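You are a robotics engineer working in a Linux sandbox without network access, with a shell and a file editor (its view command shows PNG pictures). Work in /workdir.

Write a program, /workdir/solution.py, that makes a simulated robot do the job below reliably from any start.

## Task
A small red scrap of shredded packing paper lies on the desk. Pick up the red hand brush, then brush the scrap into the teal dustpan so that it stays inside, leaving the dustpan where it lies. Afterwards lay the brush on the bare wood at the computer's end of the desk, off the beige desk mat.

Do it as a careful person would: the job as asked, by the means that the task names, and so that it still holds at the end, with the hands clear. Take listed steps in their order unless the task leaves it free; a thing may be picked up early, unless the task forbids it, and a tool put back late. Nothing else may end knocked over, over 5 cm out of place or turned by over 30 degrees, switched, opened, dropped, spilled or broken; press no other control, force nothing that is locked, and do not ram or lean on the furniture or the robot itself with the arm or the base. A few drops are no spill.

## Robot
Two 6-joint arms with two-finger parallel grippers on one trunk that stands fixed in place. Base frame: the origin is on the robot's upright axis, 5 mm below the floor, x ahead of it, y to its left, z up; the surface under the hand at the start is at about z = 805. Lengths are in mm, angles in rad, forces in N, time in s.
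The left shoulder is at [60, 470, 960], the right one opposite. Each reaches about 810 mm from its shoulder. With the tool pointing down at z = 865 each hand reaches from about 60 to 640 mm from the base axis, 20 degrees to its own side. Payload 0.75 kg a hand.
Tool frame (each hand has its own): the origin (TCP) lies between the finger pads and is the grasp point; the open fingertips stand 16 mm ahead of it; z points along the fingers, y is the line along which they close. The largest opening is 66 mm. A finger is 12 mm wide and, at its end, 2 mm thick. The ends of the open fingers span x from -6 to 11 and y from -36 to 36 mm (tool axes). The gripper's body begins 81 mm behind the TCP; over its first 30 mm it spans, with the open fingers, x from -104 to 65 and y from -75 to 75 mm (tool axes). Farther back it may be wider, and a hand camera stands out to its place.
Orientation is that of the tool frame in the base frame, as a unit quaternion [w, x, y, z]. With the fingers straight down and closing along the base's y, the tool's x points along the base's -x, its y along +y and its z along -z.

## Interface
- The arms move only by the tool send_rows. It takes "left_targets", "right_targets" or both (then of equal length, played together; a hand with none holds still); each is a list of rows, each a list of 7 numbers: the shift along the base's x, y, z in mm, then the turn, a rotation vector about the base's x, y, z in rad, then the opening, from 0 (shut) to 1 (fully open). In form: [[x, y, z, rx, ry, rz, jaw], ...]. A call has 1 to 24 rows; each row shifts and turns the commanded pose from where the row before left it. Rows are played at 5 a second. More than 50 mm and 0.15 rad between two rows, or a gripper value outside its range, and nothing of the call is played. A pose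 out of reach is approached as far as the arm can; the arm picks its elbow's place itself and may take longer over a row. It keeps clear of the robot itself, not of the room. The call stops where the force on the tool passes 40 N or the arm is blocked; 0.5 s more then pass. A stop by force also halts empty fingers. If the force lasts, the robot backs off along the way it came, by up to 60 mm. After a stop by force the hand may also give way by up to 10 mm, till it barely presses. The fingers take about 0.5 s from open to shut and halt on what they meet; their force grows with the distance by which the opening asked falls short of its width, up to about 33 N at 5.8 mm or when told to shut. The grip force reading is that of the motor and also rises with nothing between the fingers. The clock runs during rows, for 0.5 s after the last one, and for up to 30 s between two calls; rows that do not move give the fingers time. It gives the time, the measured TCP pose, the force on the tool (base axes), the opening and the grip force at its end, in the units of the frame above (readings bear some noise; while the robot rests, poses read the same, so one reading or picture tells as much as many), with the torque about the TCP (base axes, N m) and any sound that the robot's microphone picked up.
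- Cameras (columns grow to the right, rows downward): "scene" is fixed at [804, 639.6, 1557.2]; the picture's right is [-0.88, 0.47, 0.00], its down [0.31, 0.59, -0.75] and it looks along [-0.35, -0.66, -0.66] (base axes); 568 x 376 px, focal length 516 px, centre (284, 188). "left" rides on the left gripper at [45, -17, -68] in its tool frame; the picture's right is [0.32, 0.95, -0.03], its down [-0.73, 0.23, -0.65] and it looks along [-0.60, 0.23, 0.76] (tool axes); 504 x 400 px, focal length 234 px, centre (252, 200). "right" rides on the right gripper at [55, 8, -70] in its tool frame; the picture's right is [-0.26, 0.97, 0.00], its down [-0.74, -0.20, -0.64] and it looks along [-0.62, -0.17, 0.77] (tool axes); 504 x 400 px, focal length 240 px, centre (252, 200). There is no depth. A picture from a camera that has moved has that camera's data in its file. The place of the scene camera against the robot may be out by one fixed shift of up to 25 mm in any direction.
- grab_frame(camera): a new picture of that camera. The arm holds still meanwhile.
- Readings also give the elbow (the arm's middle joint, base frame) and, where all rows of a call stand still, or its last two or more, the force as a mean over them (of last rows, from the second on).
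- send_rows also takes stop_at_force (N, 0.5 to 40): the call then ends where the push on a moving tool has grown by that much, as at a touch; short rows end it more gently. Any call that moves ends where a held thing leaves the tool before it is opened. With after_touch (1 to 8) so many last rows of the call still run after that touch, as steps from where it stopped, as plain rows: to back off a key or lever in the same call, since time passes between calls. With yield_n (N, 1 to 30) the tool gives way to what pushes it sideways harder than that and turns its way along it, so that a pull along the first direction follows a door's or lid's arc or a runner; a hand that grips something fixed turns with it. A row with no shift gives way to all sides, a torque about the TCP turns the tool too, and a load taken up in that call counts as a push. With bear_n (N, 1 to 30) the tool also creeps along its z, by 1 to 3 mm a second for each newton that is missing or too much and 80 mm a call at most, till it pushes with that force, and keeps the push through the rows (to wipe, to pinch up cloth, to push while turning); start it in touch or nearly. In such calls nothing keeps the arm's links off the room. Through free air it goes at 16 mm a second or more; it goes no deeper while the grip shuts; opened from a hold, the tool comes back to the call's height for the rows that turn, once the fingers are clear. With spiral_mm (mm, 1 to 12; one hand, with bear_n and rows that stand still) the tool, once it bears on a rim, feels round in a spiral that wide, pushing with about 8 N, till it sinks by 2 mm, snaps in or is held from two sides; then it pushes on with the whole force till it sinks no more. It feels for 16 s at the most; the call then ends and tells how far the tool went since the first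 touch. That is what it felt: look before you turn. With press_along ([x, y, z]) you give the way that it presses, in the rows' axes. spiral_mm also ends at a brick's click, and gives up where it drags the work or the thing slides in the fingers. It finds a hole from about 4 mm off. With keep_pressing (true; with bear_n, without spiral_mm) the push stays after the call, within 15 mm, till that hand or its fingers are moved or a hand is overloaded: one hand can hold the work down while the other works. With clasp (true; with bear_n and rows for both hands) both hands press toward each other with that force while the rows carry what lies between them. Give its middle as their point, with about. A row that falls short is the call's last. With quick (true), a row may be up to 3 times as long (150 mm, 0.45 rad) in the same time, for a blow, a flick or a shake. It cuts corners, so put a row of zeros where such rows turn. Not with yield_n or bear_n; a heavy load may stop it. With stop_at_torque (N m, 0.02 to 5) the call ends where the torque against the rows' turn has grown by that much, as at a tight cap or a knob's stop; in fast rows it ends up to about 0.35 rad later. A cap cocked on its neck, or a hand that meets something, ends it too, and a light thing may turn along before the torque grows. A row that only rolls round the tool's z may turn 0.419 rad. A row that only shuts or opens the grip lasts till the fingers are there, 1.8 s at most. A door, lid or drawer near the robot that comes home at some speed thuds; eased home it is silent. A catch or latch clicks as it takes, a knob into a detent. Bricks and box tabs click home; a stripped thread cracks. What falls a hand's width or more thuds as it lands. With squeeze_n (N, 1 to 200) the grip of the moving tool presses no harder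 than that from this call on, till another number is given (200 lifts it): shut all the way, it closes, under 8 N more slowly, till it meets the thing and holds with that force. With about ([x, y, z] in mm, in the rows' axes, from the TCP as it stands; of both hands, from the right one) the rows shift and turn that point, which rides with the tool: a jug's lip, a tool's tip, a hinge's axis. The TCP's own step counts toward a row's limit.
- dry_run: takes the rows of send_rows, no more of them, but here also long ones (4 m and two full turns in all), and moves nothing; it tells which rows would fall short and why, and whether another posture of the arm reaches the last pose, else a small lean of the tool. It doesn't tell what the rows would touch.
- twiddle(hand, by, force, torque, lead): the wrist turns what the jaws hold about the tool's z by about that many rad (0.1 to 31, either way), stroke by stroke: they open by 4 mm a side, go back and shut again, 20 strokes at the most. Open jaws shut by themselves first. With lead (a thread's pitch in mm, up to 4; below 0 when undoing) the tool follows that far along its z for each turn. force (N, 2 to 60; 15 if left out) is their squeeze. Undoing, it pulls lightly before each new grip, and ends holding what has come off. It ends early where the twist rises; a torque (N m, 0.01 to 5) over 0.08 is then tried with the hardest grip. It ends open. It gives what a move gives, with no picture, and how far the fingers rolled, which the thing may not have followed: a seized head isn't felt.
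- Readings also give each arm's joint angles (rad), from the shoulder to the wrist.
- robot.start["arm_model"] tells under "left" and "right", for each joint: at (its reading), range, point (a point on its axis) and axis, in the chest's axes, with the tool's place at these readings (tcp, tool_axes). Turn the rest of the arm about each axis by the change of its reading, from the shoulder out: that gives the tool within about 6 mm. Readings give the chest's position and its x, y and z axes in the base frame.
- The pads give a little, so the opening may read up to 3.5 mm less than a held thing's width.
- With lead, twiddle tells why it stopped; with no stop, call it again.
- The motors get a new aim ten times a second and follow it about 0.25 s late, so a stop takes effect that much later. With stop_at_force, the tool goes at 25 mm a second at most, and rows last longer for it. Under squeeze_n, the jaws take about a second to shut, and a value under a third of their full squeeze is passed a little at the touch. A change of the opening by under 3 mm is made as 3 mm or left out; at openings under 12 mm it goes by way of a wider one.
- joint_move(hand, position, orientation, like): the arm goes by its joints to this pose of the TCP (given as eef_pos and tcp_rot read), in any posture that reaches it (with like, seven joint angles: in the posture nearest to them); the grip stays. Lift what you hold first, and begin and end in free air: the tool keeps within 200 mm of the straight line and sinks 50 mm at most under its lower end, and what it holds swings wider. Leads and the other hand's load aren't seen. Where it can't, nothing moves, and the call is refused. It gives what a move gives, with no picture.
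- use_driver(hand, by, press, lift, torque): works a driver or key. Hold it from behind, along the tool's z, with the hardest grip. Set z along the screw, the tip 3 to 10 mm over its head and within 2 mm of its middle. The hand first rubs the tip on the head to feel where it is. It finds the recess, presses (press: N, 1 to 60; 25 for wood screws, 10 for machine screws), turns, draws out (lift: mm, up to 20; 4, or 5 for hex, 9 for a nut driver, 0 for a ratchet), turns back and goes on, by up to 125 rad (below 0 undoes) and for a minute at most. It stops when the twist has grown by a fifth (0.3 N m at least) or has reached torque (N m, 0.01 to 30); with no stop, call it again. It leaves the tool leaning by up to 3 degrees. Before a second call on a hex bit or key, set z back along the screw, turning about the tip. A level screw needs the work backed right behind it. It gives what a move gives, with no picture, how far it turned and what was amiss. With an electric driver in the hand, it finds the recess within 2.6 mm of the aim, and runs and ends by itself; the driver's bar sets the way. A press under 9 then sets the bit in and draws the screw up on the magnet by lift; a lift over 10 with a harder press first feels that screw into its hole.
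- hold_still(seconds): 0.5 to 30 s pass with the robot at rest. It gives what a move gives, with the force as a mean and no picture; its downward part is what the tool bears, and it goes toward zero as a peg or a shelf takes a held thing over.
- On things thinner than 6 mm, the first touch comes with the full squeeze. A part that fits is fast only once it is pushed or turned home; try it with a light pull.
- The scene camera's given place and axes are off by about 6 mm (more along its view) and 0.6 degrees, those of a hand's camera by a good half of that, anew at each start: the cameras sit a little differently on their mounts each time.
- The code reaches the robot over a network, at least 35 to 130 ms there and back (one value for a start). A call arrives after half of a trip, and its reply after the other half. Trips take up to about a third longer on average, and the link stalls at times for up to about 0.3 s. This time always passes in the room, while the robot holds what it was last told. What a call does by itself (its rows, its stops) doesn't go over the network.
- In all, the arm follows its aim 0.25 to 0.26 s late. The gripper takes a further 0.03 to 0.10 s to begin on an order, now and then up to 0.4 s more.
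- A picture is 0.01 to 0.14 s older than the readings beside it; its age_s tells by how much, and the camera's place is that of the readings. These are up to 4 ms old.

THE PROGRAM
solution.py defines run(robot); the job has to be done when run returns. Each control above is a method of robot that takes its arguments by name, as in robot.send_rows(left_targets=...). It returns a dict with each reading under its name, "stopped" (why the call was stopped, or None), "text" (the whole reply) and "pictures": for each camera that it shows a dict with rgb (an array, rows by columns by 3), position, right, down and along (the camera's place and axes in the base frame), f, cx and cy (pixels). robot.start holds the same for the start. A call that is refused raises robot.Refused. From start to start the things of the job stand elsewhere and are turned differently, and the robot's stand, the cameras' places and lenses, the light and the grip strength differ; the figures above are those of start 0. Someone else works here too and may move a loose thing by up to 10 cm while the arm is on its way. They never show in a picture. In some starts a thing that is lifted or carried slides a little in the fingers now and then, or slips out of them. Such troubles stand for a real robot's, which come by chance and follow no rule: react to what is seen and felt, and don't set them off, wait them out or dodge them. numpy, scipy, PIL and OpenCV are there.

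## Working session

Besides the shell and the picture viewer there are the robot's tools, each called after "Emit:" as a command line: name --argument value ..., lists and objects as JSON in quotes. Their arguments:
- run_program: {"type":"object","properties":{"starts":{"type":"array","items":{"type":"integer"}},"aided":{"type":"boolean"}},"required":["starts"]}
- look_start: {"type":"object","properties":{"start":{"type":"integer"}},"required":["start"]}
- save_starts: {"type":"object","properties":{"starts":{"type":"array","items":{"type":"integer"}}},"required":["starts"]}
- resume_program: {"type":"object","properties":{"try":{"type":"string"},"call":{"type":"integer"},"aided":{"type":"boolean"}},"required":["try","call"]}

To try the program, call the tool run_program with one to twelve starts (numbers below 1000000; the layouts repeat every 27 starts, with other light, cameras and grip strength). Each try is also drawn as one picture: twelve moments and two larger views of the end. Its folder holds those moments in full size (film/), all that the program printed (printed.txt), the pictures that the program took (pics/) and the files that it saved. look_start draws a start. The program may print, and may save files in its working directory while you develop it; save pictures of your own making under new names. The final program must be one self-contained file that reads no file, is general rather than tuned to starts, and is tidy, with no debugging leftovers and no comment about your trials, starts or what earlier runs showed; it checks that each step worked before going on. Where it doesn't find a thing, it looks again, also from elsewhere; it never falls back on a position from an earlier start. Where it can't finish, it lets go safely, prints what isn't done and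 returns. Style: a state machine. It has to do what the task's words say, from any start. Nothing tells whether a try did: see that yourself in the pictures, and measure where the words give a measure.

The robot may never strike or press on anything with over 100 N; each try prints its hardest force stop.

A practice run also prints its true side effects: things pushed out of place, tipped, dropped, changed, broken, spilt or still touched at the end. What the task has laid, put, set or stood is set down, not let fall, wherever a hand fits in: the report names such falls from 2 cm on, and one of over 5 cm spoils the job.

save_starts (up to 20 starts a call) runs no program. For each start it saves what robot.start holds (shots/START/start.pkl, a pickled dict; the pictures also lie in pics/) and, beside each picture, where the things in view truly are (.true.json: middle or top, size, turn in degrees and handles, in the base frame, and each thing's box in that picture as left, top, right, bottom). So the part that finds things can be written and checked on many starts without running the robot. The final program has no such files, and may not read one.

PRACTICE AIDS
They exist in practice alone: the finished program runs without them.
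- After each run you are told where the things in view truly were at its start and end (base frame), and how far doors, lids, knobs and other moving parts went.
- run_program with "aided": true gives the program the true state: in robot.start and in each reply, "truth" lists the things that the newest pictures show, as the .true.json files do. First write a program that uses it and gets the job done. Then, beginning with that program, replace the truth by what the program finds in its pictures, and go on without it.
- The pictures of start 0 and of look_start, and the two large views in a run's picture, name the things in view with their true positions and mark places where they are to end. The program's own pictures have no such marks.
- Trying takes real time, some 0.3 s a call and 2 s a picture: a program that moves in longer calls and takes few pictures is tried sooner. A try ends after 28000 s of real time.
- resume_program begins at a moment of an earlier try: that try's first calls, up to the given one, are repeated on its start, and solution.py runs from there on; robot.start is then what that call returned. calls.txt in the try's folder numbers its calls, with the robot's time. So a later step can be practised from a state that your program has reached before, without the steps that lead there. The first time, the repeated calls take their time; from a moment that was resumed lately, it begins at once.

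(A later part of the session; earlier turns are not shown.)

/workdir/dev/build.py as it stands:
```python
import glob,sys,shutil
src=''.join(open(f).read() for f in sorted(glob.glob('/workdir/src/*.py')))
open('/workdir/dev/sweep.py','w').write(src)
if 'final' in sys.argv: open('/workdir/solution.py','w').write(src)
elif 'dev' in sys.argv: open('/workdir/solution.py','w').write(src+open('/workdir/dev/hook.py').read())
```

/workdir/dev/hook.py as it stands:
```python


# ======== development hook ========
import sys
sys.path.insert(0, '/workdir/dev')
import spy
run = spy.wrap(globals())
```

```bash
cd /workdir; cat src/50_job.py
```

```text
# ---------------------------------------------------------------- the job

@dataclass
class Grip:
    place: tuple    # of the TCP in the brush's frame
    tilt: float     # of the tool
    widths: tuple   # between which the opening lies when the grip holds


class Job:
    """The state machine. Each state is a method that returns the next one."""

    HEAD = Grip((-105, 0, 55), 10, (30, 40))
    HANDLE = Grip((-252, 0, 67), 25, (16, 26))
    ROUND = [(130, 0), (-70, 0), (-40, -170), (-40, 170), (150, -190), (150, 190), (330, -130), (330, 130)]

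    def __init__(self, robot):
        self.robot = robot
        self.arms = {hand: Arm(robot, hand) for hand in ("left", "right")}
        self.left = self.arms["left"]
        self.world = World(self.arms)
        self.planner = Planner(self.world)
        self.views = [View(hand, robot.start["pictures"][hand], self.arms) for hand in self.arms]
        self.mounts = {view.hand: view.mount for view in self.views}
        self.scrap = self.stroke = self.planned_for = None
        self.recent = []    # the views since the brush last moved
        self.lifted = self.swept = self.laid = False
        self.strokes_left, self.troubles_left = 25, 8
        for view in self.views:
            self.world.learn(view)

    # -- moving

    def tool(self, hand):
        return self.world.tool(hand, self.arms[hand].aim)

    def joint_path(self, hand, poses, speed=35):
        """The joint angles, row by row, that lead a tool through poses, or None where they are out of reach."""
        arm, offset = self.arms[hand], self.world[hand]
        pose, joints, path = self.tool(hand), arm.aim + offset, []
        for goal in poses:
            for part in between(np.zeros(6), difference(goal, pose), [speed] * 3 + [max(speed / 400, 0.12)] * 3)[1:]:
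                joints, miss = arm.inverse(arm.within_reach(advance(pose, part)), joints)
                if miss > 3:
                    return None
                path.append(joints - offset)
            pose = goal
        return path

    def move(self, hand, poses, speed=35):
        path = self.joint_path(hand, poses, speed)
        if not path:
            raise Trouble(f"a pose is out of the {hand} arm's reach")
        self.arms[hand].follow(path, quick=speed > 48)

    def settle(self, hand, pose, speed=20):
        """Bring a tool closely to a pose."""
        for _ in range(4):
            self.move(hand, [pose], speed)
            if length(difference(pose, self.world.tool(hand, self.arms[hand].joints))[:3]) < 3:
                break

    def lift_to(self, height):
        """Raise the left tool to at least a height over the desk."""
        tool = self.tool("left")
        self.move("left", [raised(tool, max(self.world.desk + height - tool[2, 3], 0))], 20)

    def holds(self, grip):
        return grip.widths[0] < self.left.width < grip.widths[1]

    def grasp(self, grip):
        """Close the left hand on the standing brush, looking again on the way down."""
        def pose():
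            return self.world.pose("brush") @ frame(attitude(0, -grip.tilt) @ DOWN, grip.place)

        for _ in range(4):
            expected = pose()
            self.move("left", [raised(expected, 70)])
            if "brush" not in self.look("left"):
                raise Trouble("the brush is not where it was")
            if length(difference(pose(), expected)[:3]) < 12:
                break
        self.laid = False
        self.settle("left", pose())
        self.left.set_jaw(0)
        if not self.holds(grip):
            raise Trouble("the fingers missed the brush")

    def release(self):
        if self.world.held:
            self.world.reset("brush", [*self.stance()[:3], 0])
            self.world.held = False
        self.left.set_jaw(1)
        self.world.loosen("brush", [8, 8, 3, 1])
        self.lift_to(135)

    def stance(self):
        pose = self.world.held_brush(self.left.aim) if self.world.held else self.world.pose("brush")
        heading, lean, pitch = Rotation.from_matrix(pose[:3, :3]).as_euler("ZXY", degrees=True)
        return np.r_[pose[:2, 3], heading, pitch, lean]

    def drag(self, stances, speed=35):
        step = np.array([60, 60, 12, 12, 12]) * max(speed / 48, 1)
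        legs = [between(start, end, step)[1:] for start, end in zip([self.stance(), *stances], stances)]
        self.recent = []
        self.move("left", [self.planner.hand(stance) for stance in np.vstack(legs)], speed)
        if not self.holds(self.HANDLE):
            raise Trouble("the brush has slipped")

    def travel(self, goal, *further):
        """Drag the brush to a stance, and on through further ones, while the right hand keeps out of its way."""
        if self.planner.trapped(self.stance(), goal):
            self.leave_pan()
        path = [*self.planner.transfer(self.stance(), goal, self.scrap), *further]
        self.watch(self.scrap.place, path)
        self.drag(path)

    def leave_pan(self):
        """Draw the brush out over the side wall while the right hand keeps the dustpan where it lies."""
        brink, *beyond = self.planner.over_wall(self.scrap)
        self.travel(brink)
        touch = self.planner.steadying(self.scrap)
        try:
            self.move("right", [raised(touch, 170), raised(touch, 30)])
            self.settle("right", raised(touch, 12))
            self.move("right", [raised(touch, -12)], 8)
            self.drag(beyond, 20)
        finally:
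            self.move("right", [raised(touch, 200)])
        self.confirm("pan")

    def swing_on_heel(self):
        """Press the handle down, which lifts the tip, and swing the tip off whatever lies under it."""
        now = self.stance()
        heel = now[:2] - 150 * direction(now[2])
        swung = min((np.r_[heel + 150 * direction(now[2] + turn), now[2] + turn, 0, 0] for turn in (22, -22)),
                    key=lambda stance: self.planner.risk(stance[:2], stance[2:]))
        self.drag([np.r_[now[:3], -2.5, 0], np.r_[swung[:3], -2.5, 0], np.r_[swung[:3], 5, 0]], 15)

    def stand_brush(self, stance):
        """Ease the brush down onto all its bristles and let go."""
        self.drag([np.r_[stance[:3], -1.5, 0]] * 2, 6)
        self.settle("left", self.planner.hand(np.r_[stance[:3], 0, 0]), 6)
        self.release()

    # -- looking

    def look(self, hand):
        """Take a picture and learn from it. Gives the things that it shows."""
        view = View(hand, self.robot.grab_frame(camera=hand)["pictures"][hand], self.arms)
        self.world.learn(view)
        self.recent.append(view)
        self.views.append(view)
        del self.views[6:-10]
        return view.things

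    def look_at(self, hand, place, heading, height=235):
        """Look at a place of the desk, as steeply as the arm's reach allows."""
        rotations = attitude(heading, np.arange(10, -40, -2)) @ DOWN
        poses = aimed(rotations, self.mounts[hand], np.r_[place[:2], self.world.desk], height)
        reach = self.arms[hand].rooms(poses[:, :3, 3], poses[:, :3, 2])[0]
        self.move(hand, [poses[np.minimum(reach, 25).argmax()]])
        return self.look(hand)

    def locate(self, hand, thing):
        """Look over that hand's side of the desk until a thing has been found."""
        side = 1 if hand == "left" else -1
        for ahead, aside, heading in ((460, 130, 0), (420, 220, 10), (520, 170, 20), (400, 120, 30)):
            if thing not in self.world.known:
                self.look_at(hand, [ahead, side * aside], -side * heading, 270)
        if thing not in self.world.known:
            raise Trouble(f"the {thing} is not in sight")

    def watch(self, place, stances=(), shunned=()):
        """Bring the right camera to where it sees a place and is out of the way of the brush's next stances."""
        tools = [self.tool("left"), *map(self.planner.hand, stances)]
        stance = stances[-1] if len(stances) else self.stance()
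        for pose in self.planner.viewpoints(place, self.mounts["right"], stance, tools, shunned):
            if np.allclose(pose, self.tool("right")):
                return
            if self.joint_path("right", [pose]):
                self.move("right", [pose])
                return
        raise Trouble("the right arm reaches no viewpoint")

    def glance(self, place):
        """Look at a place from where no picture has been taken since the brush last moved."""
        self.watch(place, shunned=[self.world.camera(view)[:3, 3] for view in self.recent])
        self.look("right")

    def confirm(self, thing):
        """Make sure that a picture has shown a thing since the brush last moved."""
        spot = {"brush": [-60, 0, 0], "pan": [120, 0, 0]}[thing]
        for tries_left in reversed(range(5)):
            if any(thing in view.things for view in self.recent):
                return
            if tries_left:
                self.glance(apply(self.world.pose(thing), spot)[:2])
        raise Trouble(f"the {thing} is not where it should be")

    def signs(self, speck):
        """How many things speak for a speck being the scrap: its looks, its place and a second line of sight."""
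        expected = self.scrap and length(between(*self.suspects()[:2], 10) - speck.place).min() < 45
        twice = any(length(other.place - speck.place) < 12 and length(other.lens - speck.lens) > 40
                    for view in self.recent for other in view.specks)
        return sum(map(bool, (speck.plain, expected, twice)))

    def sighting(self):
        """The best sure sight of the scrap since the brush last moved, or None."""
        def merit(speck):
            return (2 * self.signs(speck) + 4 * speck.plain + 3 * speck.contrast - abs(length(speck.half) - 12) / 2
                    - length(speck.lens[:2] - speck.place) / 150)

        return max((speck for view in self.recent for speck in view.specks if self.signs(speck) > 1), key=merit, default=None)

    def spot_scrap(self, places):
        """Look at places until the scrap has surely been seen, and again at doubtful specks. Gives it, or None."""
        for place in places:
            if self.sighting():
                break
            self.glance(place)
            doubtful = [speck for speck in self.recent[-1].specks if self.signs(speck)]
            if doubtful and not self.sighting():
                self.glance(max(doubtful, key=lambda speck: speck.contrast).place)
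        return self.sighting()

    def search_scrap(self):
        """Look at all that looked like the scrap, and then all round the dustpan."""
        hints = [speck.place for view in self.recent for speck in view.specks if speck.plain][:2]
        scrap = self.spot_scrap(hints + [place for place in self.world.from_pan(self.ROUND) if self.world.wood_room(place) > -30])
        if not scrap:
            raise Trouble("the scrap is not in sight")
        return scrap

    def suspects(self):
        """Where the last stroke may have left the scrap."""
        origin = self.stroke.scrap if self.stroke else self.scrap.place
        return np.array([self.scrap.place, origin, (origin + self.scrap.place) / 2, self.scrap.place])

    def note(self, scrap):
        depth, across = self.world.in_pan(scrap.place)
        self.scrap, self.swept = scrap, (68 if self.swept else 76) < depth < 205 and abs(across) < 98

    # -- states

    def survey(self):
        """Find the brush, the dustpan, the borders of the bare wood and the scrap."""
        world = self.world
        self.locate("left", "brush")
        self.look_at("left", apply(world.pose("brush"), [-140, 0, 0]), -20)
        self.locate("right", "pan")
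        middle = world.from_pan([105, 0])
        self.look_at("right", middle + [-130, 60], 45)
        self.look_at("right", middle + [90, 60], 20)
        self.look_at("left", apply(world.pose("brush"), [-60, 0, 0]), -85)
        others = [([-180, 30], 60), ([-100, 0], 20), ([130, 40], 35)]
        while not world.map_desk(self.views):
            if not others:
                raise Trouble("the borders of the bare wood are not in sight")
            offset, heading = others.pop()
            self.look_at("right", middle + offset, heading, 270)
        self.recent = list(self.views)
        for view in self.recent:
            view.specks = world.specks(view)
        self.note(self.search_scrap())
        return self.pick_up

    def pick_up(self):
        """Lift the brush by its head and stand it clear of the dustpan, ready for the working grip."""
        self.grasp(self.HEAD)
        brush, tool = self.world.pose("brush"), self.tool("left")
        shift = -brush[:3, 0] * np.clip(self.world.mat.room(brush[:2, 3]) - 55, 0, 40)
        goal = advance(tool, np.r_[shift, 0, 0, 0])
        self.move("left", [raised(tool, 30), raised(goal, 30)], 15)
        self.lifted = self.holds(self.HEAD)
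        if not self.lifted:
            raise Trouble("the brush has slipped")
        self.settle("left", goal, 8)
        self.world["brush"][:2] += shift[:2]
        self.release()
        return self.take_handle

    def take_handle(self):
        """Take the brush by the end of its handle and tip it onto its front bristles."""
        self.grasp(self.HANDLE)
        tcp = (np.linalg.inv(self.world.pose("brush")) @ self.world.tool("left", self.left.joints))[:3, 3]
        self.world.reset("grip", [tcp[0], 0, tcp[2], 0, 0])
        self.world.held = True
        self.drag([np.r_[self.stance()[:3], 10, 0]], 15)
        return self.find_scrap

    def find_scrap(self):
        """See where the scrap lies now."""
        if not self.spot_scrap(self.suspects()):
            self.look("left")
        self.confirm("pan")
        self.confirm("brush")
        return self.decide if self.sighting() else self.peek

    def peek(self):
        """Raise the handle and look under the brush."""
        steep = np.r_[self.stance()[:3], 28, 0]
        if self.planner.risk(steep[:2], steep[2:]) > 3:
            return self.uncover
        self.watch(self.scrap.place, [steep])
        self.drag([steep], 20)
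        scrap = self.spot_scrap([steep[:2] - 25 * direction(steep[2])] * 2 + [self.world.from_pan([170, 0])])
        return self.decide if scrap else self.uncover

    def uncover(self):
        """Take the brush aside. Look along the last stroke, under the brush, and all round the dustpan."""
        aside = self.planner.aside(self.stance(), self.suspects(), self.tool("right")[:3, 3])
        self.travel(np.r_[aside[:3], 8, 0])
        self.swing_on_heel()
        self.spot_scrap([*self.suspects(), aside[:2], aside[:2]])
        self.search_scrap()
        self.confirm("pan")
        return self.decide

    def decide(self):
        """Judge the last stroke and the grip."""
        self.note(self.sighting())
        if self.stroke and length(self.scrap.place - self.stroke.target) > 25:
            self.planner.failures.append((self.scrap.place, self.stroke))
        self.stroke = None
        self.world.map_desk(self.views)
        self.strokes_left = max(self.strokes_left - 1, 0)
        if self.swept or not self.strokes_left:
            return self.lay_down
        if (np.abs(self.world["grip"][:3] - self.HANDLE.place) > [16, 8, 12]).any():
            return self.regrip
        return self.approach

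    def approach(self):
        """Plan the next stroke and bring the brush to its start."""
        self.stroke = stroke = self.planner.route(self.scrap)[1][0]
        if stroke.risk > 40:
            print("The scrap lies where the brush cannot safely get at it.")
            self.strokes_left = 0
            return self.lay_down
        self.planned_for = self.world.lip()
        self.travel(stroke.start, *self.planner.straightening(stroke.start))
        return self.sweep

    def sweep(self):
        """Look once more, make the stroke if all still lies as planned, and break it off if the dustpan gives way."""
        scrap = self.spot_scrap([self.scrap.place])
        scrap = scrap if scrap and scrap.plain else self.scrap
        self.confirm("brush")
        shift = np.r_[scrap.place - self.scrap.place, 0, 0, 0]
        if length(shift) > 10 or length(self.world.lip() - self.planned_for).max() > 8:
            self.scrap, self.stroke = scrap, None
            return self.find_scrap
        legs, lip = self.planner.legs(self.stroke, shift), self.world.lip()
        self.watch(self.stroke.target, np.vstack([*legs, self.planner.withdrawal(self.stroke)]))
        self.scrap = Scrap(self.stroke.target, scrap.half)
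        self.drag(legs[0])
        for leg in legs[1:]:
            self.drag(leg, 30)
            self.world.loosen("pan", np.array([4, 4, 1]) * (len(legs) > 2))
            self.look("right")
            if length(self.world.lip() - lip).max() > 7:
                self.stroke.end, self.scrap = leg[-1], Scrap(self.stroke.target + (leg[-1] - self.stroke.end)[:2], scrap.half)
                break
        return self.withdraw

    def withdraw(self):
        """Take the brush back off the scrap, unless that is seen to have stayed behind."""
        scrap = self.spot_scrap([self.stroke.scrap] if self.world.floor(self.stroke.target) else [])
        if scrap and length(scrap.place - self.stroke.target) > 35:
            self.scrap = scrap
        else:
            self.drag(self.planner.withdrawal(self.stroke), 20)
        return self.find_scrap

    def regrip(self):
        """Stand the brush, which has slid in the fingers, on open wood."""
        aside = self.planner.aside(self.stance(), self.scrap.place[None], self.tool("right")[:3, 3])
        self.travel(np.r_[aside[:3], 3, 0])
        self.stand_brush(aside)
        return self.take_handle

    def lay_down(self):
        """Stand the brush on the bare wood, once a picture has shown the place to be still clear."""
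        rest, lip = self.planner.resting_place(), self.world.lip()
        self.travel(np.r_[rest[:3], 3, 0])
        self.confirm("brush")
        self.confirm("pan")
        if length(self.world.lip() - lip).max() > 12:
            raise Trouble("the dustpan has moved")
        self.stand_brush(rest)
        return self.inspect

    def inspect(self):
        """With the hands clear, see that the brush is on the wood and the scrap in the dustpan."""
        seen = self.look("left")
        self.lift_to(205)
        if "brush" not in seen | self.look("left"):
            raise Trouble("the brush does not stand where it was laid")
        self.laid = self.world.wood_room(apply(self.world.pose("brush"), SPINE)).min() > 12
        self.note(self.spot_scrap([self.scrap.place] * 3) or self.search_scrap())
        if not (self.laid and (self.swept or not self.strokes_left)):
            raise Trouble("the job does not hold yet")
        return None

    def recover(self):
        """After trouble, go on from what the fingers feel and the cameras show."""
        if self.world.held and self.holds(self.HANDLE):
            self.world.loosen("grip", [6, 1, 4, 1, 2])
            self.lift_to(120)
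            return self.find_scrap
        self.let_go()
        if not self.scrap:
            return self.survey
        if "brush" not in self.look("left"):
            self.world.known.discard("brush")
            self.watch(self.world.pose("brush")[:2, 3])
            self.look("right")
            self.move("right", [self.arms["right"].home])
            self.locate("left", "brush")
        self.watch(self.scrap.place, [self.stance()])
        return self.take_handle if self.lifted else self.pick_up

    def let_go(self):
        """Lower whatever is still in the fingers to the desk, open them and lift the hand clear."""
        if self.left.jaw < 1:
            if self.left.width > 8 and self.world.held:
                self.move("left", [self.planner.hand(np.r_[self.stance()[:3], 0, 0])], 10)
            elif self.left.width > 8:
                self.move("left", [raised(self.tool("left"), self.world.desk + 60 - self.tool("left")[2, 3])], 10)
            self.release()
        self.lift_to(190)

    def after_trouble(self):
        """The state that follows a failed one: recover while there is patience, then wind up."""
        self.troubles_left -= 1
        if self.troubles_left > 0:
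            return self.recover
        if self.troubles_left == 0 and self.world.held and self.holds(self.HANDLE):
            return self.lay_down
        return self.let_go if self.troubles_left > -3 else None


def run(robot):
    job = Job(robot)
    state = job.survey
    while state:
        try:
            state = state()
        except (Trouble, robot.Refused) as trouble:
            print(f"Trouble in {state.__name__}: {trouble}")
            state = job.after_trouble()
    if not job.swept:
        print("Not done: the scrap is not in the dustpan.")
    if not job.laid:
        print("Not done: the brush has not been seen to lie on the bare wood.")
```

```bash
cd /workdir; cat src/20_view.py src/30_world.py
```

```text
# ---------------------------------------------------------------- pictures

def loft(sections, chamfer):
    """The corners of a convex part, from its sections (x, half width, bottom, top)."""
    flat = 1 - chamfer
    ring = {(a * y, b * z) for y, z in ((1, flat), (flat, 1)) for a in (-1, 1) for b in (-1, 1)}
    return np.array([[x, y * half, (low + high + z * (high - low)) / 2]
                     for x, half, low, high in sections for y, z in sorted(ring)], float)


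# The dustpan's origin is the middle of its lip, and x leads into it.
# The brush's origin, its tip, is the front edge of its bristles, and x leads ahead.
SHAPES = {
    "pan": [("teal", loft([(3, 122, 0, 2), (161, 122, 0, 47), (215, 122, 0, 48)], 0)),
            ("teal", loft([(206, 12, 32, 52), (333, 10, 44, 62), (341, 3, 52, 54)], 0.55)),
            ("dark", loft([(0, 121, 1, 1.5), (45, 121, 6, 7)], 0))],
    "brush": [("red", loft([(2, 13, 46, 59), (-35, 17, 45, 60), (-156, 17.5, 46, 58)], 0.3)),
              ("red", loft([(-133, 11.5, 48, 68), (-265, 10, 55, 78), (-278, 5, 63, 71)], 0.5))],
}
TUFTS = [("straw", loft([(6, 22, 0, 48), (-156, 22, 0, 48)], 0))]


class View:
    """A picture of a hand's camera, split into the colours that matter."""

    def __init__(self, hand, picture, arms):
        self.hand = hand
        self.joints = {name: arm.joints for name, arm in arms.items()}
        axes = np.array([picture["right"], picture["down"], picture["along"]]).T
        self.mount = np.linalg.inv(arms[hand].measured) @ frame(Rotation.from_matrix(axes).as_matrix(), picture["position"])
        self.focal = picture["f"]
        self.centre = np.array([picture["cx"], picture["cy"]]) - 0.5
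        rgb = cv2.GaussianBlur(np.asarray(picture["rgb"], np.float32), (0, 0), 0.7)
        value = rgb.max(2)
        grey = (value < 0.45 * np.percentile(value, 85)) & (np.ptp(rgb, axis=2) < 0.25 * value)
        if grey.sum() > 2000:
            cast = rgb[grey].mean(0)
            rgb *= cast.mean() / cast
        self.rgb = rgb
        self.white = np.percentile(rgb.max(2), 85)
        logs = np.log(rgb + 8)
        self.red, self.yellow = logs[..., 0] - logs[..., 1], logs[..., 1] - logs[..., 2]
        self.masks = {
            "teal": (self.red < -0.16) & (self.yellow > -0.1 + 0.2 * self.red),
            "red": self.red - 0.5 * np.maximum(self.yellow, 0) > 0.36,
            "dark": (rgb.max(2) < 0.52 * self.white) & (np.abs(self.red) < 0.16),
        }
        self.outlines = {colour: self.outline(mask) for colour, mask in self.masks.items()}
        self.things, self.specks = set(), []    # that it has been found to show

    def project(self, points):
        """The pixels of points in the camera's frame."""
        return self.centre + self.focal * points[..., :2] / np.maximum(points[..., 2:], 10)

    def on_plane(self, camera, pixels, height):
        """Where the rays through pixels meet a level plane."""
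        flat = (np.asarray(pixels, float) - self.centre) / self.focal
        rays = flat @ camera[:3, :2].T + camera[:3, 2]
        return camera[:2, 3] + rays[..., :2] * (height - camera[2, 3]) / np.minimum(rays[..., 2:], -0.05)

    @staticmethod
    def sample(image, pixels):
        pixels = pixels.astype(np.float32)
        return cv2.remap(image.astype(np.float32), pixels[..., 0], pixels[..., 1], cv2.INTER_LINEAR)

    def outline(self, mask):
        """Points and outward normals where a mask borders on something bright."""
        contours = cv2.findContours(mask.astype(np.uint8), cv2.RETR_LIST, cv2.CHAIN_APPROX_NONE)[0]
        kept = [contour[::2, 0] for contour in contours if len(contour) > 50]
        if not kept:
            return np.zeros((0, 2)), np.zeros((0, 2))
        points = np.vstack(kept)
        slope = np.stack(np.gradient(cv2.GaussianBlur(mask.astype(np.float32), (0, 0), 1.5))[::-1], -1)
        normals = -slope[points[:, 1], points[:, 0]]
        normals /= length(normals)[:, None] + 1e-6
        offsets = np.linspace(-2, 3, 11)
        profile = self.sample(self.rgb, points[:, None] + offsets[:, None] * normals[:, None])
        inner, outer = profile[:, :1], profile[:, -1:]
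        contrast = ((outer - inner) ** 2).sum(2)
        share = np.clip(((profile - inner) * (outer - inner)).sum(2) / (contrast + 1), 0, 1)
        points = points + normals * (3.25 - 0.5 * share.sum(1))[:, None]
        clear = (outer.max((1, 2)) > 0.52 * self.white) & (contrast[:, 0] > (0.2 * self.white) ** 2)
        return points[clear], normals[clear]

    def silhouette(self, shape, pose):
        image = np.zeros(self.red.shape, np.uint8)
        for _, corners in shape:
            cv2.fillConvexPoly(image, cv2.convexHull(self.project(apply(pose, corners)).round().astype(np.int32)), 1)
        return image

    def hide(self, shape, pose, colours):
        """Forget the outlines of these colours where a shape stands before them."""
        zone = cv2.dilate(self.silhouette(shape, pose), np.ones((15, 15), np.uint8))
        for colour in colours:
            points, normals = self.outlines[colour]
            kept = self.sample(zone, points[None])[0] == 0 if len(points) else []
            self.outlines[colour] = points[kept], normals[kept]

    def match(self, shape, colour, pose):
        """Pair each outline point with the nearest edge of a shape that faces the same way.

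        Gives the distances to those edges, their parts across the edges, and how those
        parts change with a step of the shape.
        """
        points, normals = self.outlines[colour]
        hulls = [corners[cv2.convexHull(self.project(apply(pose, corners)).astype(np.float32),
                                        returnPoints=False)[:, 0]]
                 for part_colour, corners in shape if part_colour == colour]
        starts = apply(pose, np.vstack(hulls))
        ends = apply(pose, np.vstack([np.roll(hull, -1, 0) for hull in hulls]))
        edges = self.project(ends) - self.project(starts)
        outward = edges[:, ::-1] * [1, -1] / (length(edges)[:, None] + 1e-6)
        offset = points[:, None] - self.project(starts)
        along = np.clip((offset * edges).sum(2) / (length(edges) ** 2 + 1e-6), 0, 1)
        distance = length(offset - along[..., None] * edges) + 1e3 * (normals @ outward.T < 0.8)
        each, nearest = np.arange(len(points)), distance.argmin(1)
        starts, ends, outward = starts[nearest], ends[nearest], outward[nearest]
        share = along[each, nearest, None]
        share = share * starts[:, 2:] / (share * starts[:, 2:] + (1 - share) * ends[:, 2:])
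        spots = starts + share * (ends - starts)
        depth = np.maximum(spots[:, 2:], 10)
        pull = (np.c_[outward, -(outward * spots[:, :2] / depth).sum(1)] * self.focal / depth) @ pose[:3, :3]
        slope = np.c_[pull, np.cross(apply(np.linalg.inv(pose), spots), pull)]
        return distance[each, nearest], (offset[each, nearest] * outward).sum(1), slope

    def fit(self, shape, pose, spread):
        """Fit a shape to the outlines, from a pose in the camera's frame with that covariance."""
        step, stiffness = np.zeros(6), np.linalg.inv(spread)
        colour = shape[0][0]
        for gate in (45, 35, 25, 18, 12, 8, 6, 4, 3, 3):
            information, force = np.zeros((6, 6)), -stiffness @ step
            for each in {part[0] for part in shape} if gate <= 6 else [colour]:
                distance, error, slope = self.match(shape, each, pose @ nudge(step))
                weight = np.maximum(1 - (distance / gate) ** 2, 0) ** 2 / max(2.0, gate / 3) ** 2
                information += slope.T * weight @ slope
                force += slope.T * weight @ error
            step = step + np.linalg.solve(information + stiffness, force)
        pose = pose @ nudge(step)
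        hits = (self.match(shape, colour, pose)[0] < 2).sum()
        zone = cv2.dilate(self.silhouette(shape, pose), np.ones((25, 25), np.uint8))
        nearby = self.sample(zone, self.outlines[colour][0][None]).sum() if hits else 1
        hull = cv2.convexHull(self.project(apply(pose, np.vstack([part[1] for part in shape]))).astype(np.float32))
        return Fit(step, information, hits, hits / max(nearby, 1), 2.2 * hits / cv2.arcLength(hull, True),
                   np.sqrt(step @ stiffness @ step))


@dataclass
class Fit:
    step: np.ndarray
    information: np.ndarray
    hits: int           # outline points that lie on the shape
    agreement: float    # their share of the outline points round about
    coverage: float     # the share of the shape's outline that they cover
    surprise: float     # the step, in standard deviations

    @property
    def good(self):
        return self.hits >= 30 and self.agreement > 0.6 and self.surprise < 7


# ---------------------------------------------------------------- what is known

def pan_floor(local):
    """The height of the dustpan's ramp and floor at points of its own frame."""
    depth, across = local[..., 0], local[..., 1]
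    return np.where(depth < 45, depth * 0.17, 5.0) * ((depth > 0) & (depth < 215) & (np.abs(across) < 122))


def crosses_lip(before, after):
    return (before[..., 0] < 4) & (after[..., 0] > 4) & (np.abs(after[..., 1]) < 122)


def pan_room(local, height):
    """How far points are from the dustpan's walls and handle, or how deep in them. Height above them counts double."""
    depth, across, height = (np.asarray(part, np.float32) for part in (local[..., 0], np.abs(local[..., 1]), height))
    room = np.inf
    for first, last, inner, outer, top in ((0, 215, 119, 123, np.clip(0.29 * depth + 1, 2, 48)),
                                           (196, 215, 0, 123, 48), (206, 342, 0, 12, 62)):
        beside = np.sqrt((depth - np.clip(depth, first, last)) ** 2 + (across - np.clip(across, inner, outer)) ** 2)
        room = np.minimum(room, np.where((beside < 5) & (height < top), height - top, np.maximum(beside, 2 * (height - top))))
    return room


@dataclass
class Edge:
    """A straight border of the bare wood."""

    inward: np.ndarray
    offset: float

    def room(self, points):
        return points[..., :2] @ self.inward - self.offset

    def opposite(self, distance):
        return Edge(-self.inward, -self.offset - distance)


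@dataclass
class WoodMap:
    """How much like bare wood the desk looks round a place, in cells of 2 mm."""

    middle: np.ndarray
    wood: np.ndarray

    def edge(self, heading, nearest, farthest, span):
        """The clearest border that faces one way at some distance from the middle, after the length of it that is seen."""
        inward, along = direction([heading, heading + 90])
        offsets = np.arange(-farthest - 8, -nearest + 8, 1.0)
        points = offsets[:, None, None] * inward + np.arange(*span, 3.0)[:, None] * along
        strip = ndimage.correlate1d(View.sample(self.wood, points / 2 + len(self.wood) // 2), np.ones(7) / 7, axis=0)
        support = 3 * np.nansum(strip[8:] - strip[:-8], 1)
        return support.max(), Edge(inward, self.middle @ inward + offsets[4 + support.argmax()])


@dataclass
class Scrap:
    place: np.ndarray
    half: np.ndarray    # from its middle to one end
    contrast: float = 0.0
    lens: np.ndarray = None     # from where it was seen

    @property
    def plain(self):
        """Whether it was seen whole and beyond doubt."""
        return length(self.half) > 9 and self.contrast > 0.23

    def extent(self, way):
        return np.abs(way @ self.half) + 2.5


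class World:
    """A Kalman filter over the errors of arms and cameras and the places of things."""

    SPREADS = {
        "left": [0.02, 0.012, 0.012, 0.04, 0.04, 0.03], "left camera": [3.5] * 3 + [0.006] * 3,
        "right": [0.02, 0.012, 0.012, 0.04, 0.04, 0.03], "right camera": [3.5] * 3 + [0.006] * 3,
        "shake": [0.7] * 3 + [0.002] * 3,       # of a single picture
        "desk": [12],                           # height
        "pan": [30, 30, 10],                    # x, y, heading
        "brush": [30, 30, 10, 1.5],             # x, y, heading, height over the desk
        "grip": [4, 1.5, 3, 1.0, 2.0],          # the TCP in the brush's frame, its skew and lean
        "rise": [3],                            # of the held brush's tip over the desk
    }
    WOOD_WIDTH = 435    # from the mat to the end of the desk
    WOOD_DEPTH = 509    # from the desk's front edge to the leg of the shelf
    OVERHANG = 35       # of the shelf

    def __init__(self, arms):
        self.arms = arms
        ends = np.cumsum([len(spread) for spread in self.SPREADS.values()])
        self.index = {name: slice(end - len(spread), end) for (name, spread), end in zip(self.SPREADS.items(), ends)}
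        self.state, self.covariance = np.zeros(ends[-1]), np.zeros((ends[-1], ends[-1]))
        for name in self.SPREADS:
            self.reset(name, 0)
        self.reset("desk", 802)
        self.known = set()
        self.held = False
        self.front = self.mat = self.back = self.end = self.box = self.flank = None

    def __getitem__(self, name):
        return self.state[self.index[name]]

    def reset(self, name, value):
        block = self.index[name]
        self.state[block] = value
        self.covariance[block] = self.covariance[:, block] = 0
        self.loosen(name, self.SPREADS[name])

    def loosen(self, name, spread):
        self.covariance[self.index[name], self.index[name]] += np.diag(np.square(spread))

    @property
    def desk(self):
        return self["desk"][0]

    def tool(self, hand, joints):
        return self.arms[hand].forward(joints + self[hand])

    def camera(self, view):
        tool = self.tool(view.hand, view.joints[view.hand])
        return tool @ view.mount @ nudge(self[view.hand + " camera"] + self["shake"])

    def in_pan(self, points):
        x, y, heading = self["pan"]
        (cosine, sine), ahead, left = direction(heading), points[..., 0] - x, points[..., 1] - y
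        return np.stack([cosine * ahead + sine * left, cosine * left - sine * ahead], -1)

    def from_pan(self, local):
        x, y, heading = self["pan"]
        return np.asarray(local) @ direction([heading, heading + 90]) + [x, y]

    def lip(self):
        return self.from_pan([[0, -122], [0, 122]])

    def wood_room(self, points):
        return np.min([edge.room(points) for edge in (self.front, self.mat, self.back, self.end)], 0)

    def box_room(self, points):
        """How far points are from the box at the back and the shelf's leg. On the box's other side the wood goes on."""
        before, beside, back = self.box.room(points) - 3, self.flank.room(points), self.back.room(points)
        room = np.where(np.minimum(before, beside) > 0, np.hypot(before, beside), np.maximum(before, beside))
        return np.min([room, back + 70, np.maximum(back, self.mat.room(points) - 90)], 0)

    def floor(self, points):
        return np.maximum(pan_floor(self.in_pan(points)), 3.0 * (self.mat.room(points) < 0))

    def plate_room(self, points):
        """How far points, given with their heights over the desk, are from the plate that carries the arms."""
        return np.maximum(points[..., 0] - 180, points[..., 2] + self.desk - 836)

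    def skew(self):
        return attitude(self["grip"][3], 0, self["grip"][4])

    def held_brush(self, joints):
        """The pose of the brush that hinges in the left hand with its tip on the desk."""
        tool = self.tool("left", joints)
        axes, lever = tool[:3, :3] @ DOWN, self.skew() @ self["grip"][:3]
        up = axes[2]
        cosine, sine = up[0] * lever[0] + up[2] * lever[2], up[0] * lever[2] - up[2] * lever[0]
        height = tool[2, 3] - self.desk - self["rise"][0] - up[1] * lever[1]
        swing = np.arctan2(sine, cosine) - np.arccos(np.clip(height / np.hypot(sine, cosine), -1, 1))
        rotation = axes @ attitude(0, np.degrees(swing)) @ self.skew()
        return frame(rotation, tool[:3, 3] - rotation @ self["grip"][:3])

    def pose(self, thing, view=None):
        if thing == "brush" and self.held:
            return self.held_brush(view.joints["left"] if view else self.arms["left"].joints)
        x, y, heading, *height = self[thing]
        return frame(attitude(heading), [x, y, self.desk + sum(height)])

    def relative(self, thing, view):
        return np.linalg.inv(self.camera(view)) @ self.pose(thing, view)

    def measure(self, thing, view):
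        """Fit a thing near its expected place. Gives the fit and the estimate that would follow."""
        pose = self.relative(thing, view)
        back = np.linalg.inv(pose)
        slope = np.zeros((6, len(self.state)))
        for k in range(len(self.state)):
            self.state[k] += 1e-4
            slope[:, k] = difference(back @ self.relative(thing, view), np.eye(4)) / 1e-4
            self.state[k] -= 1e-4
        wobble = [0.5, 0.5, 0.5, 0.02, 0.006, 0.004] if thing == "brush" else [0.5] * 3 + [0.002] * 3
        spread = slope @ self.covariance @ slope.T + np.diag(np.square(wobble))
        fit = view.fit(SHAPES[thing], pose, spread)
        gain = self.covariance @ slope.T @ np.linalg.inv(spread)
        learnt = spread - np.linalg.inv(np.linalg.inv(spread) + fit.information)
        return fit, (self.state + gain @ fit.step, self.covariance - gain @ learnt @ gain.T)

    def guesses(self, thing, view):
        """Places on the desk at which a thing would best cover the patches of its colour."""
        shape, camera = SHAPES[thing], self.camera(view)
        mask, back = view.masks[shape[0][0]], np.linalg.inv(camera)
        worth = np.where(mask, 1.0, np.where(view.masks["dark"], -0.05, -0.7)).astype(np.float32)
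        middle = np.vstack([part[1] for part in shape[:2]]).mean(0) * [0.6 if thing == "pan" else 0.8, 0, 0.8]
        _, _, stats, centres = cv2.connectedComponentsWithStats(mask.astype(np.uint8))
        places = view.on_plane(camera, centres, self.desk + middle[2])
        patches = [k for k in np.argsort(-stats[:, 4]) if k and stats[k, 4] > 200 and 200 < length(places[k]) < 850]
        ranked = []
        for k in patches[:2]:
            for heading in range(-180, 180, 15):
                rotation, tries = attitude(heading), []
                for shift in [(x, y, 0) for x in (-70, -35, 0, 35, 70) for y in ((-50, 0, 50) if thing == "pan" else (0,))]:
                    x, y = places[k] - (rotation @ (middle + shift))[:2]
                    cover = view.silhouette(shape, back @ frame(rotation, [x, y, self.desk]))
                    tries.append((float(np.vdot(worth, cover)), x, y, heading))
                ranked.append(max(tries))
        return [guess[1:] for guess in sorted(ranked, reverse=True)[:6] if guess[0] > 0]

    def search(self, thing, view):
        """Look for a thing all over a picture. Gives the best sure fit, if any, and its estimate."""
        before, block, found = (self.state, self.covariance), self.index[thing], []
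        last, guesses = self[thing][:3], self.guesses(thing, view)
        if guesses and thing in self.known:
            guesses += [last + [*70 * direction(way), 0] for way in range(0, 360, 60)] + [last]
        for guess in guesses:
            self.state, self.covariance = before[0].copy(), before[1].copy()
            self.reset(thing, guess if thing == "pan" else [*guess, 1.5])
            self[thing][:3] = self.measure(thing, view)[1][0][block][:3]
            fit, after = self.measure(thing, view)
            move = after[0][block][:3] - last
            near = thing in self.known and length(move[:2]) < 130 and abs(wrap(move[2])) < 35
            pinned = fit.hits >= 55 and np.diag(after[1])[block].max() < 5 ** 2
            if fit.good and fit.agreement > 0.85 and (fit.coverage > 0.4 or near and pinned):
                found.append((fit, after))
        self.state, self.covariance = before
        return max(found, key=lambda entry: entry[0].hits, default=(None, None))

    def regain_grip(self, view):
        """Look for the held brush as if it had slid in the fingers. Gives the sure fit, if any, and its estimate."""
        before = self.covariance.copy()
        self.loosen("grip", [10, 1.5, 5, 2, 8])
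        fit, after = self.measure("brush", view)
        self.covariance = before
        return (fit, after) if fit.good and fit.agreement > 0.85 and fit.hits > 80 else (None, None)

    def learn(self, view):
        """Take in a picture, and note in it what it shows."""
        self.reset("shake", 0)
        for hand in self.arms:
            self.loosen(hand, [0.0005] * 6)
        if self.held:
            self.reset("rise", self.floor(self.pose("brush", view)[:2, 3]))
            self.loosen("grip", [0.7, 0.1, 0.4, 0.1, 0.3])
        for thing in ("brush", "pan"):
            if thing == "pan" and "brush" in self.known:
                view.hide(SHAPES["brush"] + TUFTS, self.relative("brush", view), ("teal", "dark"))
            fit, after = self.measure(thing, view) if thing in self.known else (None, None)
            good = fit is not None and fit.good
            if not (good and fit.agreement > 0.9 and fit.surprise < 4.5):
                rival, elsewhere = self.regain_grip(view) if thing == "brush" and self.held else self.search(thing, view)
                if rival and (not good or rival.hits > 1.1 * fit.hits or rival.surprise < fit.surprise - 3):
                    good, after = True, elsewhere
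            if good:
                self.state, self.covariance = after
                view.things.add(thing)
        self.known |= view.things
        if self.box:
            view.specks = self.specks(view)

    def wood_seen(self, view, places):
        """How much like bare wood places of the desk look in a picture, and which of them it shows."""
        back = np.linalg.inv(self.camera(view))
        hidden = np.any([*view.masks.values(), view.silhouette(SHAPES["pan"], self.relative("pan", view)),
                         view.silhouette(TUFTS, self.relative("brush", view))], 0)
        hidden = ndimage.binary_opening(hidden, np.ones((4, 4)))

        def at(image, points):
            spots = apply(back, np.concatenate([points, np.full(points.shape[:-1] + (1,), self.desk)], -1))
            return view.sample(image, view.project(spots)) * (spots[..., 2] > 50)

        ring = self.from_pan(direction(np.arange(0, 360, 2.0)) * [[[150]], [[170]], [[190]]] + [105, 0])
        warmth, hue = view.red + view.yellow, view.red - view.yellow
        usable = (at(~hidden, ring) > 0.99) & (at(warmth, ring) > 0.2)
        if usable.sum() < 20:
            return np.zeros((3, *places.shape[:-1]))
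        wood = np.clip((warmth / np.median(at(warmth, ring)[usable]) - 0.55) / 0.25, 0, 1)
        wood *= np.clip(2 - np.abs(hue - np.median(at(hue, ring)[usable])) / 0.07, 0, 1)
        return at(wood * ~hidden, places), at(~hidden, places), at(view.masks["dark"], places)

    def wood_map(self, views, middle, radius, dark_weight):
        """Dark patches may be a finger or may lie beyond the wood, so they have a weight of their own."""
        ticks = np.arange(-radius, radius + 1, 2.0)
        wood, shown, dark = np.sum([self.wood_seen(view, middle + np.stack(np.meshgrid(ticks, ticks), -1)) for view in views], 0)
        shown += dark_weight * dark
        return WoodMap(middle, np.where(shown > 0.1, np.minimum(1.5 * wood / np.maximum(shown, 0.1), 1), np.nan))

    def map_desk(self, views):
        """Find the borders of the bare wood from the desk's front edge and the mat's edge."""
        self.reset("shake", 0)
        wood = self.wood_map(views, self.from_pan([105, 0]), 450, 0.15)
        corners = [(wood.edge(heading, 100, 420, (-120, 330)), wood.edge(heading - 90, 120, 420, (-250, 250)))
                   for heading in np.arange(-15, 15.1, 0.5)]
        front, mat = max(corners, key=lambda corner: corner[0][0] + corner[1][0])
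        if front[0] < 90 or mat[0] < 70:
            return False
        self.front, self.mat = front[1], mat[1]
        self.back, self.end = self.front.opposite(self.WOOD_DEPTH), self.mat.opposite(self.WOOD_WIDTH)
        return self.find_box(views)

    def find_box(self, views):
        """Find the foot of the box at the back."""
        middle = np.linalg.solve([self.mat.inward, self.back.inward], [self.mat.offset + self.WOOD_WIDTH / 2, self.back.offset])
        wood = self.wood_map(views, middle, 200, 0)
        support, edge = max((wood.edge(bearing(self.back.inward) + skew, -60, 60, (-110, 110))
                             for skew in np.arange(-20, 20.1, 0.5)), key=lambda entry: entry[0])
        if support < 80:
            return False
        self.box = edge
        support, flank = wood.edge(bearing(edge.inward) + 90, -160, -40, edge.room(middle) + [4, 22])
        self.flank = flank if support > 13 else self.flank or Edge(flank.inward, 1000)
        return True

    def specks(self, view):
        """The specks of a picture that are redder than all around them, have a scrap's shape and lie on the desk."""
        camera = self.camera(view)
        redness = cv2.GaussianBlur(view.red - 0.5 * np.maximum(view.yellow, 0), (0, 0), 0.9)
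        dark_red = redness - 0.3 * cv2.GaussianBlur(np.log(view.rgb[..., 1] + 8), (0, 0), 0.9)
        excess = cv2.morphologyEx(dark_red, cv2.MORPH_TOPHAT, cv2.getStructuringElement(cv2.MORPH_ELLIPSE, (13, 13)))
        labels, _ = ndimage.label(excess > 0.11, np.ones((3, 3)))
        barred = cv2.dilate(view.silhouette(SHAPES["brush"], self.relative("brush", view)), np.ones((5, 5), np.uint8))
        barred = np.pad(barred[4:-4, 4:-4], 4, constant_values=1)
        grey = view.masks["dark"] | (view.red + view.yellow < 0.1) & ~view.masks["teal"]
        found = []
        for label in np.flatnonzero(np.bincount(labels.ravel()) >= 14)[1:]:
            speck = labels == label
            pixels = np.argwhere(speck & (excess > 0.35 * excess[speck].max()))[:, ::-1]
            height = self.desk + 2 + self.floor(view.on_plane(camera, pixels.mean(0), self.desk + 3))
            points = view.on_plane(camera, pixels, height)
            place = points.mean(0)
            on_desk = min(self.front.room(place) - 4, self.box_room(place) + 3, self.mat.room(place) + 120,
                          self.end.room(place) + 10) > 0
            if not on_desk or len(pixels) < 8 or barred[speck].mean() > 0.15:
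                continue
            variances, axes = np.linalg.eigh(np.cov(points.T))
            width, size = np.sqrt(12 * np.abs(variances))
            distance = cv2.distanceTransform((~speck).astype(np.uint8), cv2.DIST_L2, 3)
            ring = (distance > 2) & (distance < 5)
            stand_out = np.mean([image[speck].max() - np.percentile(image[ring], 90) for image in (redness, dark_red)])
            contrast = stand_out / (0.8 - min(np.median(redness[ring]), 0.1))
            # The ramp is the only grey ground; elsewhere a speck in grey is a slit in one of the hands.
            on_ramp = (np.abs(self.in_pan(place) - [22, 0]) < [32, 125]).all()
            if max(14, 1.6 * width) < size < 36 and contrast > 0.2 and (on_ramp or grey[ring].mean() < 0.6):
                found.append(Scrap(place, axes[:, 1] * size / 2, contrast, camera[:3, 3]))
        return found
```

```bash
cd /workdir; python dev/build.py dev; cat dev/spy.py; cat dev/log.sh
```

```text
"wraps the program for development: logs replies, prints comparisons with the truth"
import pickle,time,traceback,os,signal
import numpy as np
def plain(o):
    if type(o).__name__ in('Edge','Scrap','Stroke'): return {'__c':type(o).__name__,**{k:plain(v) for k,v in vars(o).items()}}
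    if isinstance(o,(list,tuple)): return type(o)(plain(k) for k in o)
    if isinstance(o,(np.ndarray,set)): return o.copy()
    return o
def unplain(G,o):
    if isinstance(o,dict) and '__c' in o:
        r=object.__new__(G[o['__c']]);r.__dict__.update({k:unplain(G,v) for k,v in o.items() if k!='__c'});return r
    if isinstance(o,(list,tuple)): return type(o)(unplain(G,k) for k in o)
    return o
def parts(job): return dict(job=job,world=job.world,planner=job.planner,**job.arms)
def snap(job): return {n:{k:plain(v) for k,v in vars(o).items() if k not in('robot','arms','left','world','planner','views','recent','index')} for n,o in parts(job).items()}
def restore(G,run,key,robot=None):
    "the Job of an earlier run at the start of a state (call number, state name)"
    L=pickle.load(open(f'/workdir/runs/{run}/log.pkl','rb'));S=pickle.load(open(f'/workdir/runs/{run}/snap.pkl','rb'))[key]
    class F: start=L[0]
    job=G['Job'](F)
    for n,o in parts(job).items(): o.__dict__.update({k:unplain(G,v) for k,v in S[n].items()})
    job.robot=robot
    for a in job.arms.values(): a.robot=robot
    return job
def wrap(G):
    real=G['run'];Job=G['Job'];World=G['World'];Planner=G['Planner']
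    L=[];T={};out=[];J={};SN={}
    i=lambda v:' '.join('%d'%round(float(k)) for k in np.ravel(v))
    def say(*a): out.append(' '.join(map(str,a)))
    def note(o):
        tr=o.get('truth') or []
        if isinstance(tr,dict): tr=tr['things']
        for t in tr: T[t['name']+('_top' if 'top' in t else '')]=t
        if 't' in o: J['t']=o['t']
    class R:
        def __init__(s,r): s.r=r;s.start=r.start;s.Refused=r.Refused;L.append(dict(r.start));note(r.start)
        def __getattr__(s,n):
            f=getattr(s.r,n)
            def g(**k):
                signal.alarm(0)
                if time.time()-J['t0']>2400 or len(L)>420: raise SystemError('watchdog: too long')
                o=f(**k);signal.alarm(240);d={a:b for a,b in o.items() if a!='pictures'};d['call']=(n,k)
                if n=='grab_frame': d['cam']=k['camera'];d['pic']=dict(o['pictures'][k['camera']])
                L.append(d);note(o)
                if o.get('stopped'): say('   STOP',len(L)-1,o['stopped'][:150])
                return o
            return g
    def tpan():
        P=T['dustpan'];return np.r_[P['centre'][:2]+171.5*G['direction'](P['yaw']),P['yaw']+180]
    def rel(p):
        x,y,h=tpan();return (np.array(p[:2])-[x,y])@G['direction']([h,h+90]).T
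    def status(job):
        w=job.world;s=''
        if 'dustpan' in T and 'paper shred' in T:
            J.setdefault('p0',np.r_[T['dustpan']['centre'][:2],T['dustpan']['yaw']]);S=T['paper shred']
            s+=' TRUE S[%s a%d t%d] dpan[%s]'%(i(rel(S['centre'])),(S['yaw']-tpan()[2])%180,S['tilt'],i(G['wrap'](np.r_[T['dustpan']['centre'][:2],T['dustpan']['yaw']]-J['p0'])))
            if 'hand brush' in T and 'brush' in w.known and 'pan' in w.known:
                B=T['hand brush'];P=w.pose('brush');c=G['apply'](P,[-138,0,39])
                s+=' berr[%s z%d y%.1f]'%(i(w.in_pan(c)-rel(B['centre'])),round(c[2]-w.desk-B['centre'][2]+T['standing desk right end_top']['top'][2]),G['wrap'](G['bearing'](P[:,0])-w['pan'][2]-B['yaw']+tpan()[2]))
            if 'keycap box' in T and w.box and w.box_room(w.from_pan([0,-100]))<90: b=T['keycap box'];s+=' gap %d/%d'%(w.box_room(w.from_pan([0,-100])),(tpan()[:2]-100*G['direction'](tpan()[2]+90)-b['centre'][:2])@G['direction'](b['yaw']-90)-b['size'][1]/2)
        return s
    def state(n):
        f=getattr(Job,n)
        def g(job):
            J['job']=job;SN[len(L)-1,n]=snap(job);say('%s @%d t%d'%(n.upper(),len(L)-1,J.get('t',0)))
            try: r=f(job)
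            except G['Trouble'] as e: say('   TROUBLE',e,status(job));raise
            w=job.world
            if n in('find_scrap','peek','uncover','survey','inspect','recover'): say('   ->',('S[%s]'%i(w.in_pan(job.sighting().place)) if w.mat and job.sighting() else 'S?'),status(job),('grip['+i(w['grip'])+'] w%.1f'%job.left.width if w.held else ''))
            return r
        g.__name__=n;setattr(Job,n,g)
    names=list(Job.__dict__);
    for n in names[names.index('survey'):]:
        if callable(Job.__dict__[n]) and n not in('after_trouble','decide'): state(n)
    m=World.measure;srch=World.search;ln=World.learn
    def learn(w,v,*a):
        pre={t:m(w,t,v)[0] for t in sorted(w.known)};J['s']=[];r=ln(w,v,*a)
        say('    pic',len(L)-1,v.hand[0],''.join(sorted(x[0].replace('b',x[-1].replace('h','b')) for x in v.things)),*['%s(%d %.2f %.1f)'%(t[:2],f.hits,f.agreement,f.surprise) for t,f in pre.items()],*J['s'],*(['sc[%s L%d c%.2f d%d]'%(i(w.in_pan(c.place)),2*G['length'](c.half),c.contrast,G['length'](w.camera(v)[:3,3]-np.r_[c.place,w.desk])) for c in v.specks] if w.mat else []))
        return r
    def search(w,t,v):
        r=srch(w,t,v)
        if r[0]: J['s'].append('found-%s(%d %.2f %.1f)'%(t[:2],r[0].hits,r[0].agreement,r[0].surprise))
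        return r
    rg=World.regain_grip
    def regain(w,v):
        r=rg(w,v)
        if r[0]: J['s'].append('slid(%d %.2f %.1f)'%(r[0].hits,r[0].agreement,r[0].surprise))
        return r
    World.learn=learn;World.search=search;World.regain_grip=regain
    dr=Job.drag
    def drag(job,stances,speed=35):
        dr(job,stances,speed);w=job.world;P=w.held_brush(job.left.joints);g=stances[-1];h,l,p=G['Rotation'].from_matrix(P[:3,:3]).as_euler('ZXY',degrees=True)
        say('    drag',len(L)-1,'to',i([*w.in_pan(g),*g[2:]]),'err',i([*G['direction']([g[2],g[2]+90])@(P[:2,3]-g[:2]),h-g[2],p-g[3],l-g[4]]))
    Job.drag=drag
    rt=Planner.route
    def route(p,s):
        t=time.time();c,ch=rt(p,s);ST=G['STYLES']
        say('    plan %.1f %.1fs'%(c,time.time()-t),*['| phi%d/%d h%d p%d-%d r%.0f ->[%s]'%(k.slant,round(k.slant+k.start[2]-k.end[2]),k.start[2],k.start[3],k.end[3],k.risk,i(p.world.in_pan(k.target))) for k in ch[:1]],'+%d'%(len(ch)-1))
        return c,ch
    Planner.route=route
    def run(robot):
        def bark(*a): raise SystemError('watchdog: stuck')
        J['t0']=time.time();signal.signal(signal.SIGALRM,bark);signal.alarm(240)
        try: real(R(robot))
        except BaseException: say(traceback.format_exc()[-700:])
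        finally:
            signal.alarm(0);pickle.dump(L,open('log.pkl','wb'));pickle.dump(SN,open('snap.pkl','wb'));open('spy.txt','w').write('\n'.join(out)+'\n')
            print('strokes',sum(l.startswith('SWEEP') for l in out),'troubles',sum('TROUBLE' in l for l in out),'t',J.get('t'),'wall',int(time.time()-J['t0']),'cpu',int(time.process_time()));print(out[-1][:110])
    return run
grep -E '^   (->|TROUBLE|STOP| plan)|^UNCOVER|^PEEK|^LAY|^REGRIP|^TAKE' /workdir/runs/$1/spy.txt | sed 's/berr.*//; s/ dpan\[0 0 0\]//; s/^ *//; s/ TRUE S/T/; s/ [0-9.]*s |//' | head -${2:-40} | tr '\n' ' ' | sed 's/plan/\n plan/g' | cut -c1-210; echo
```

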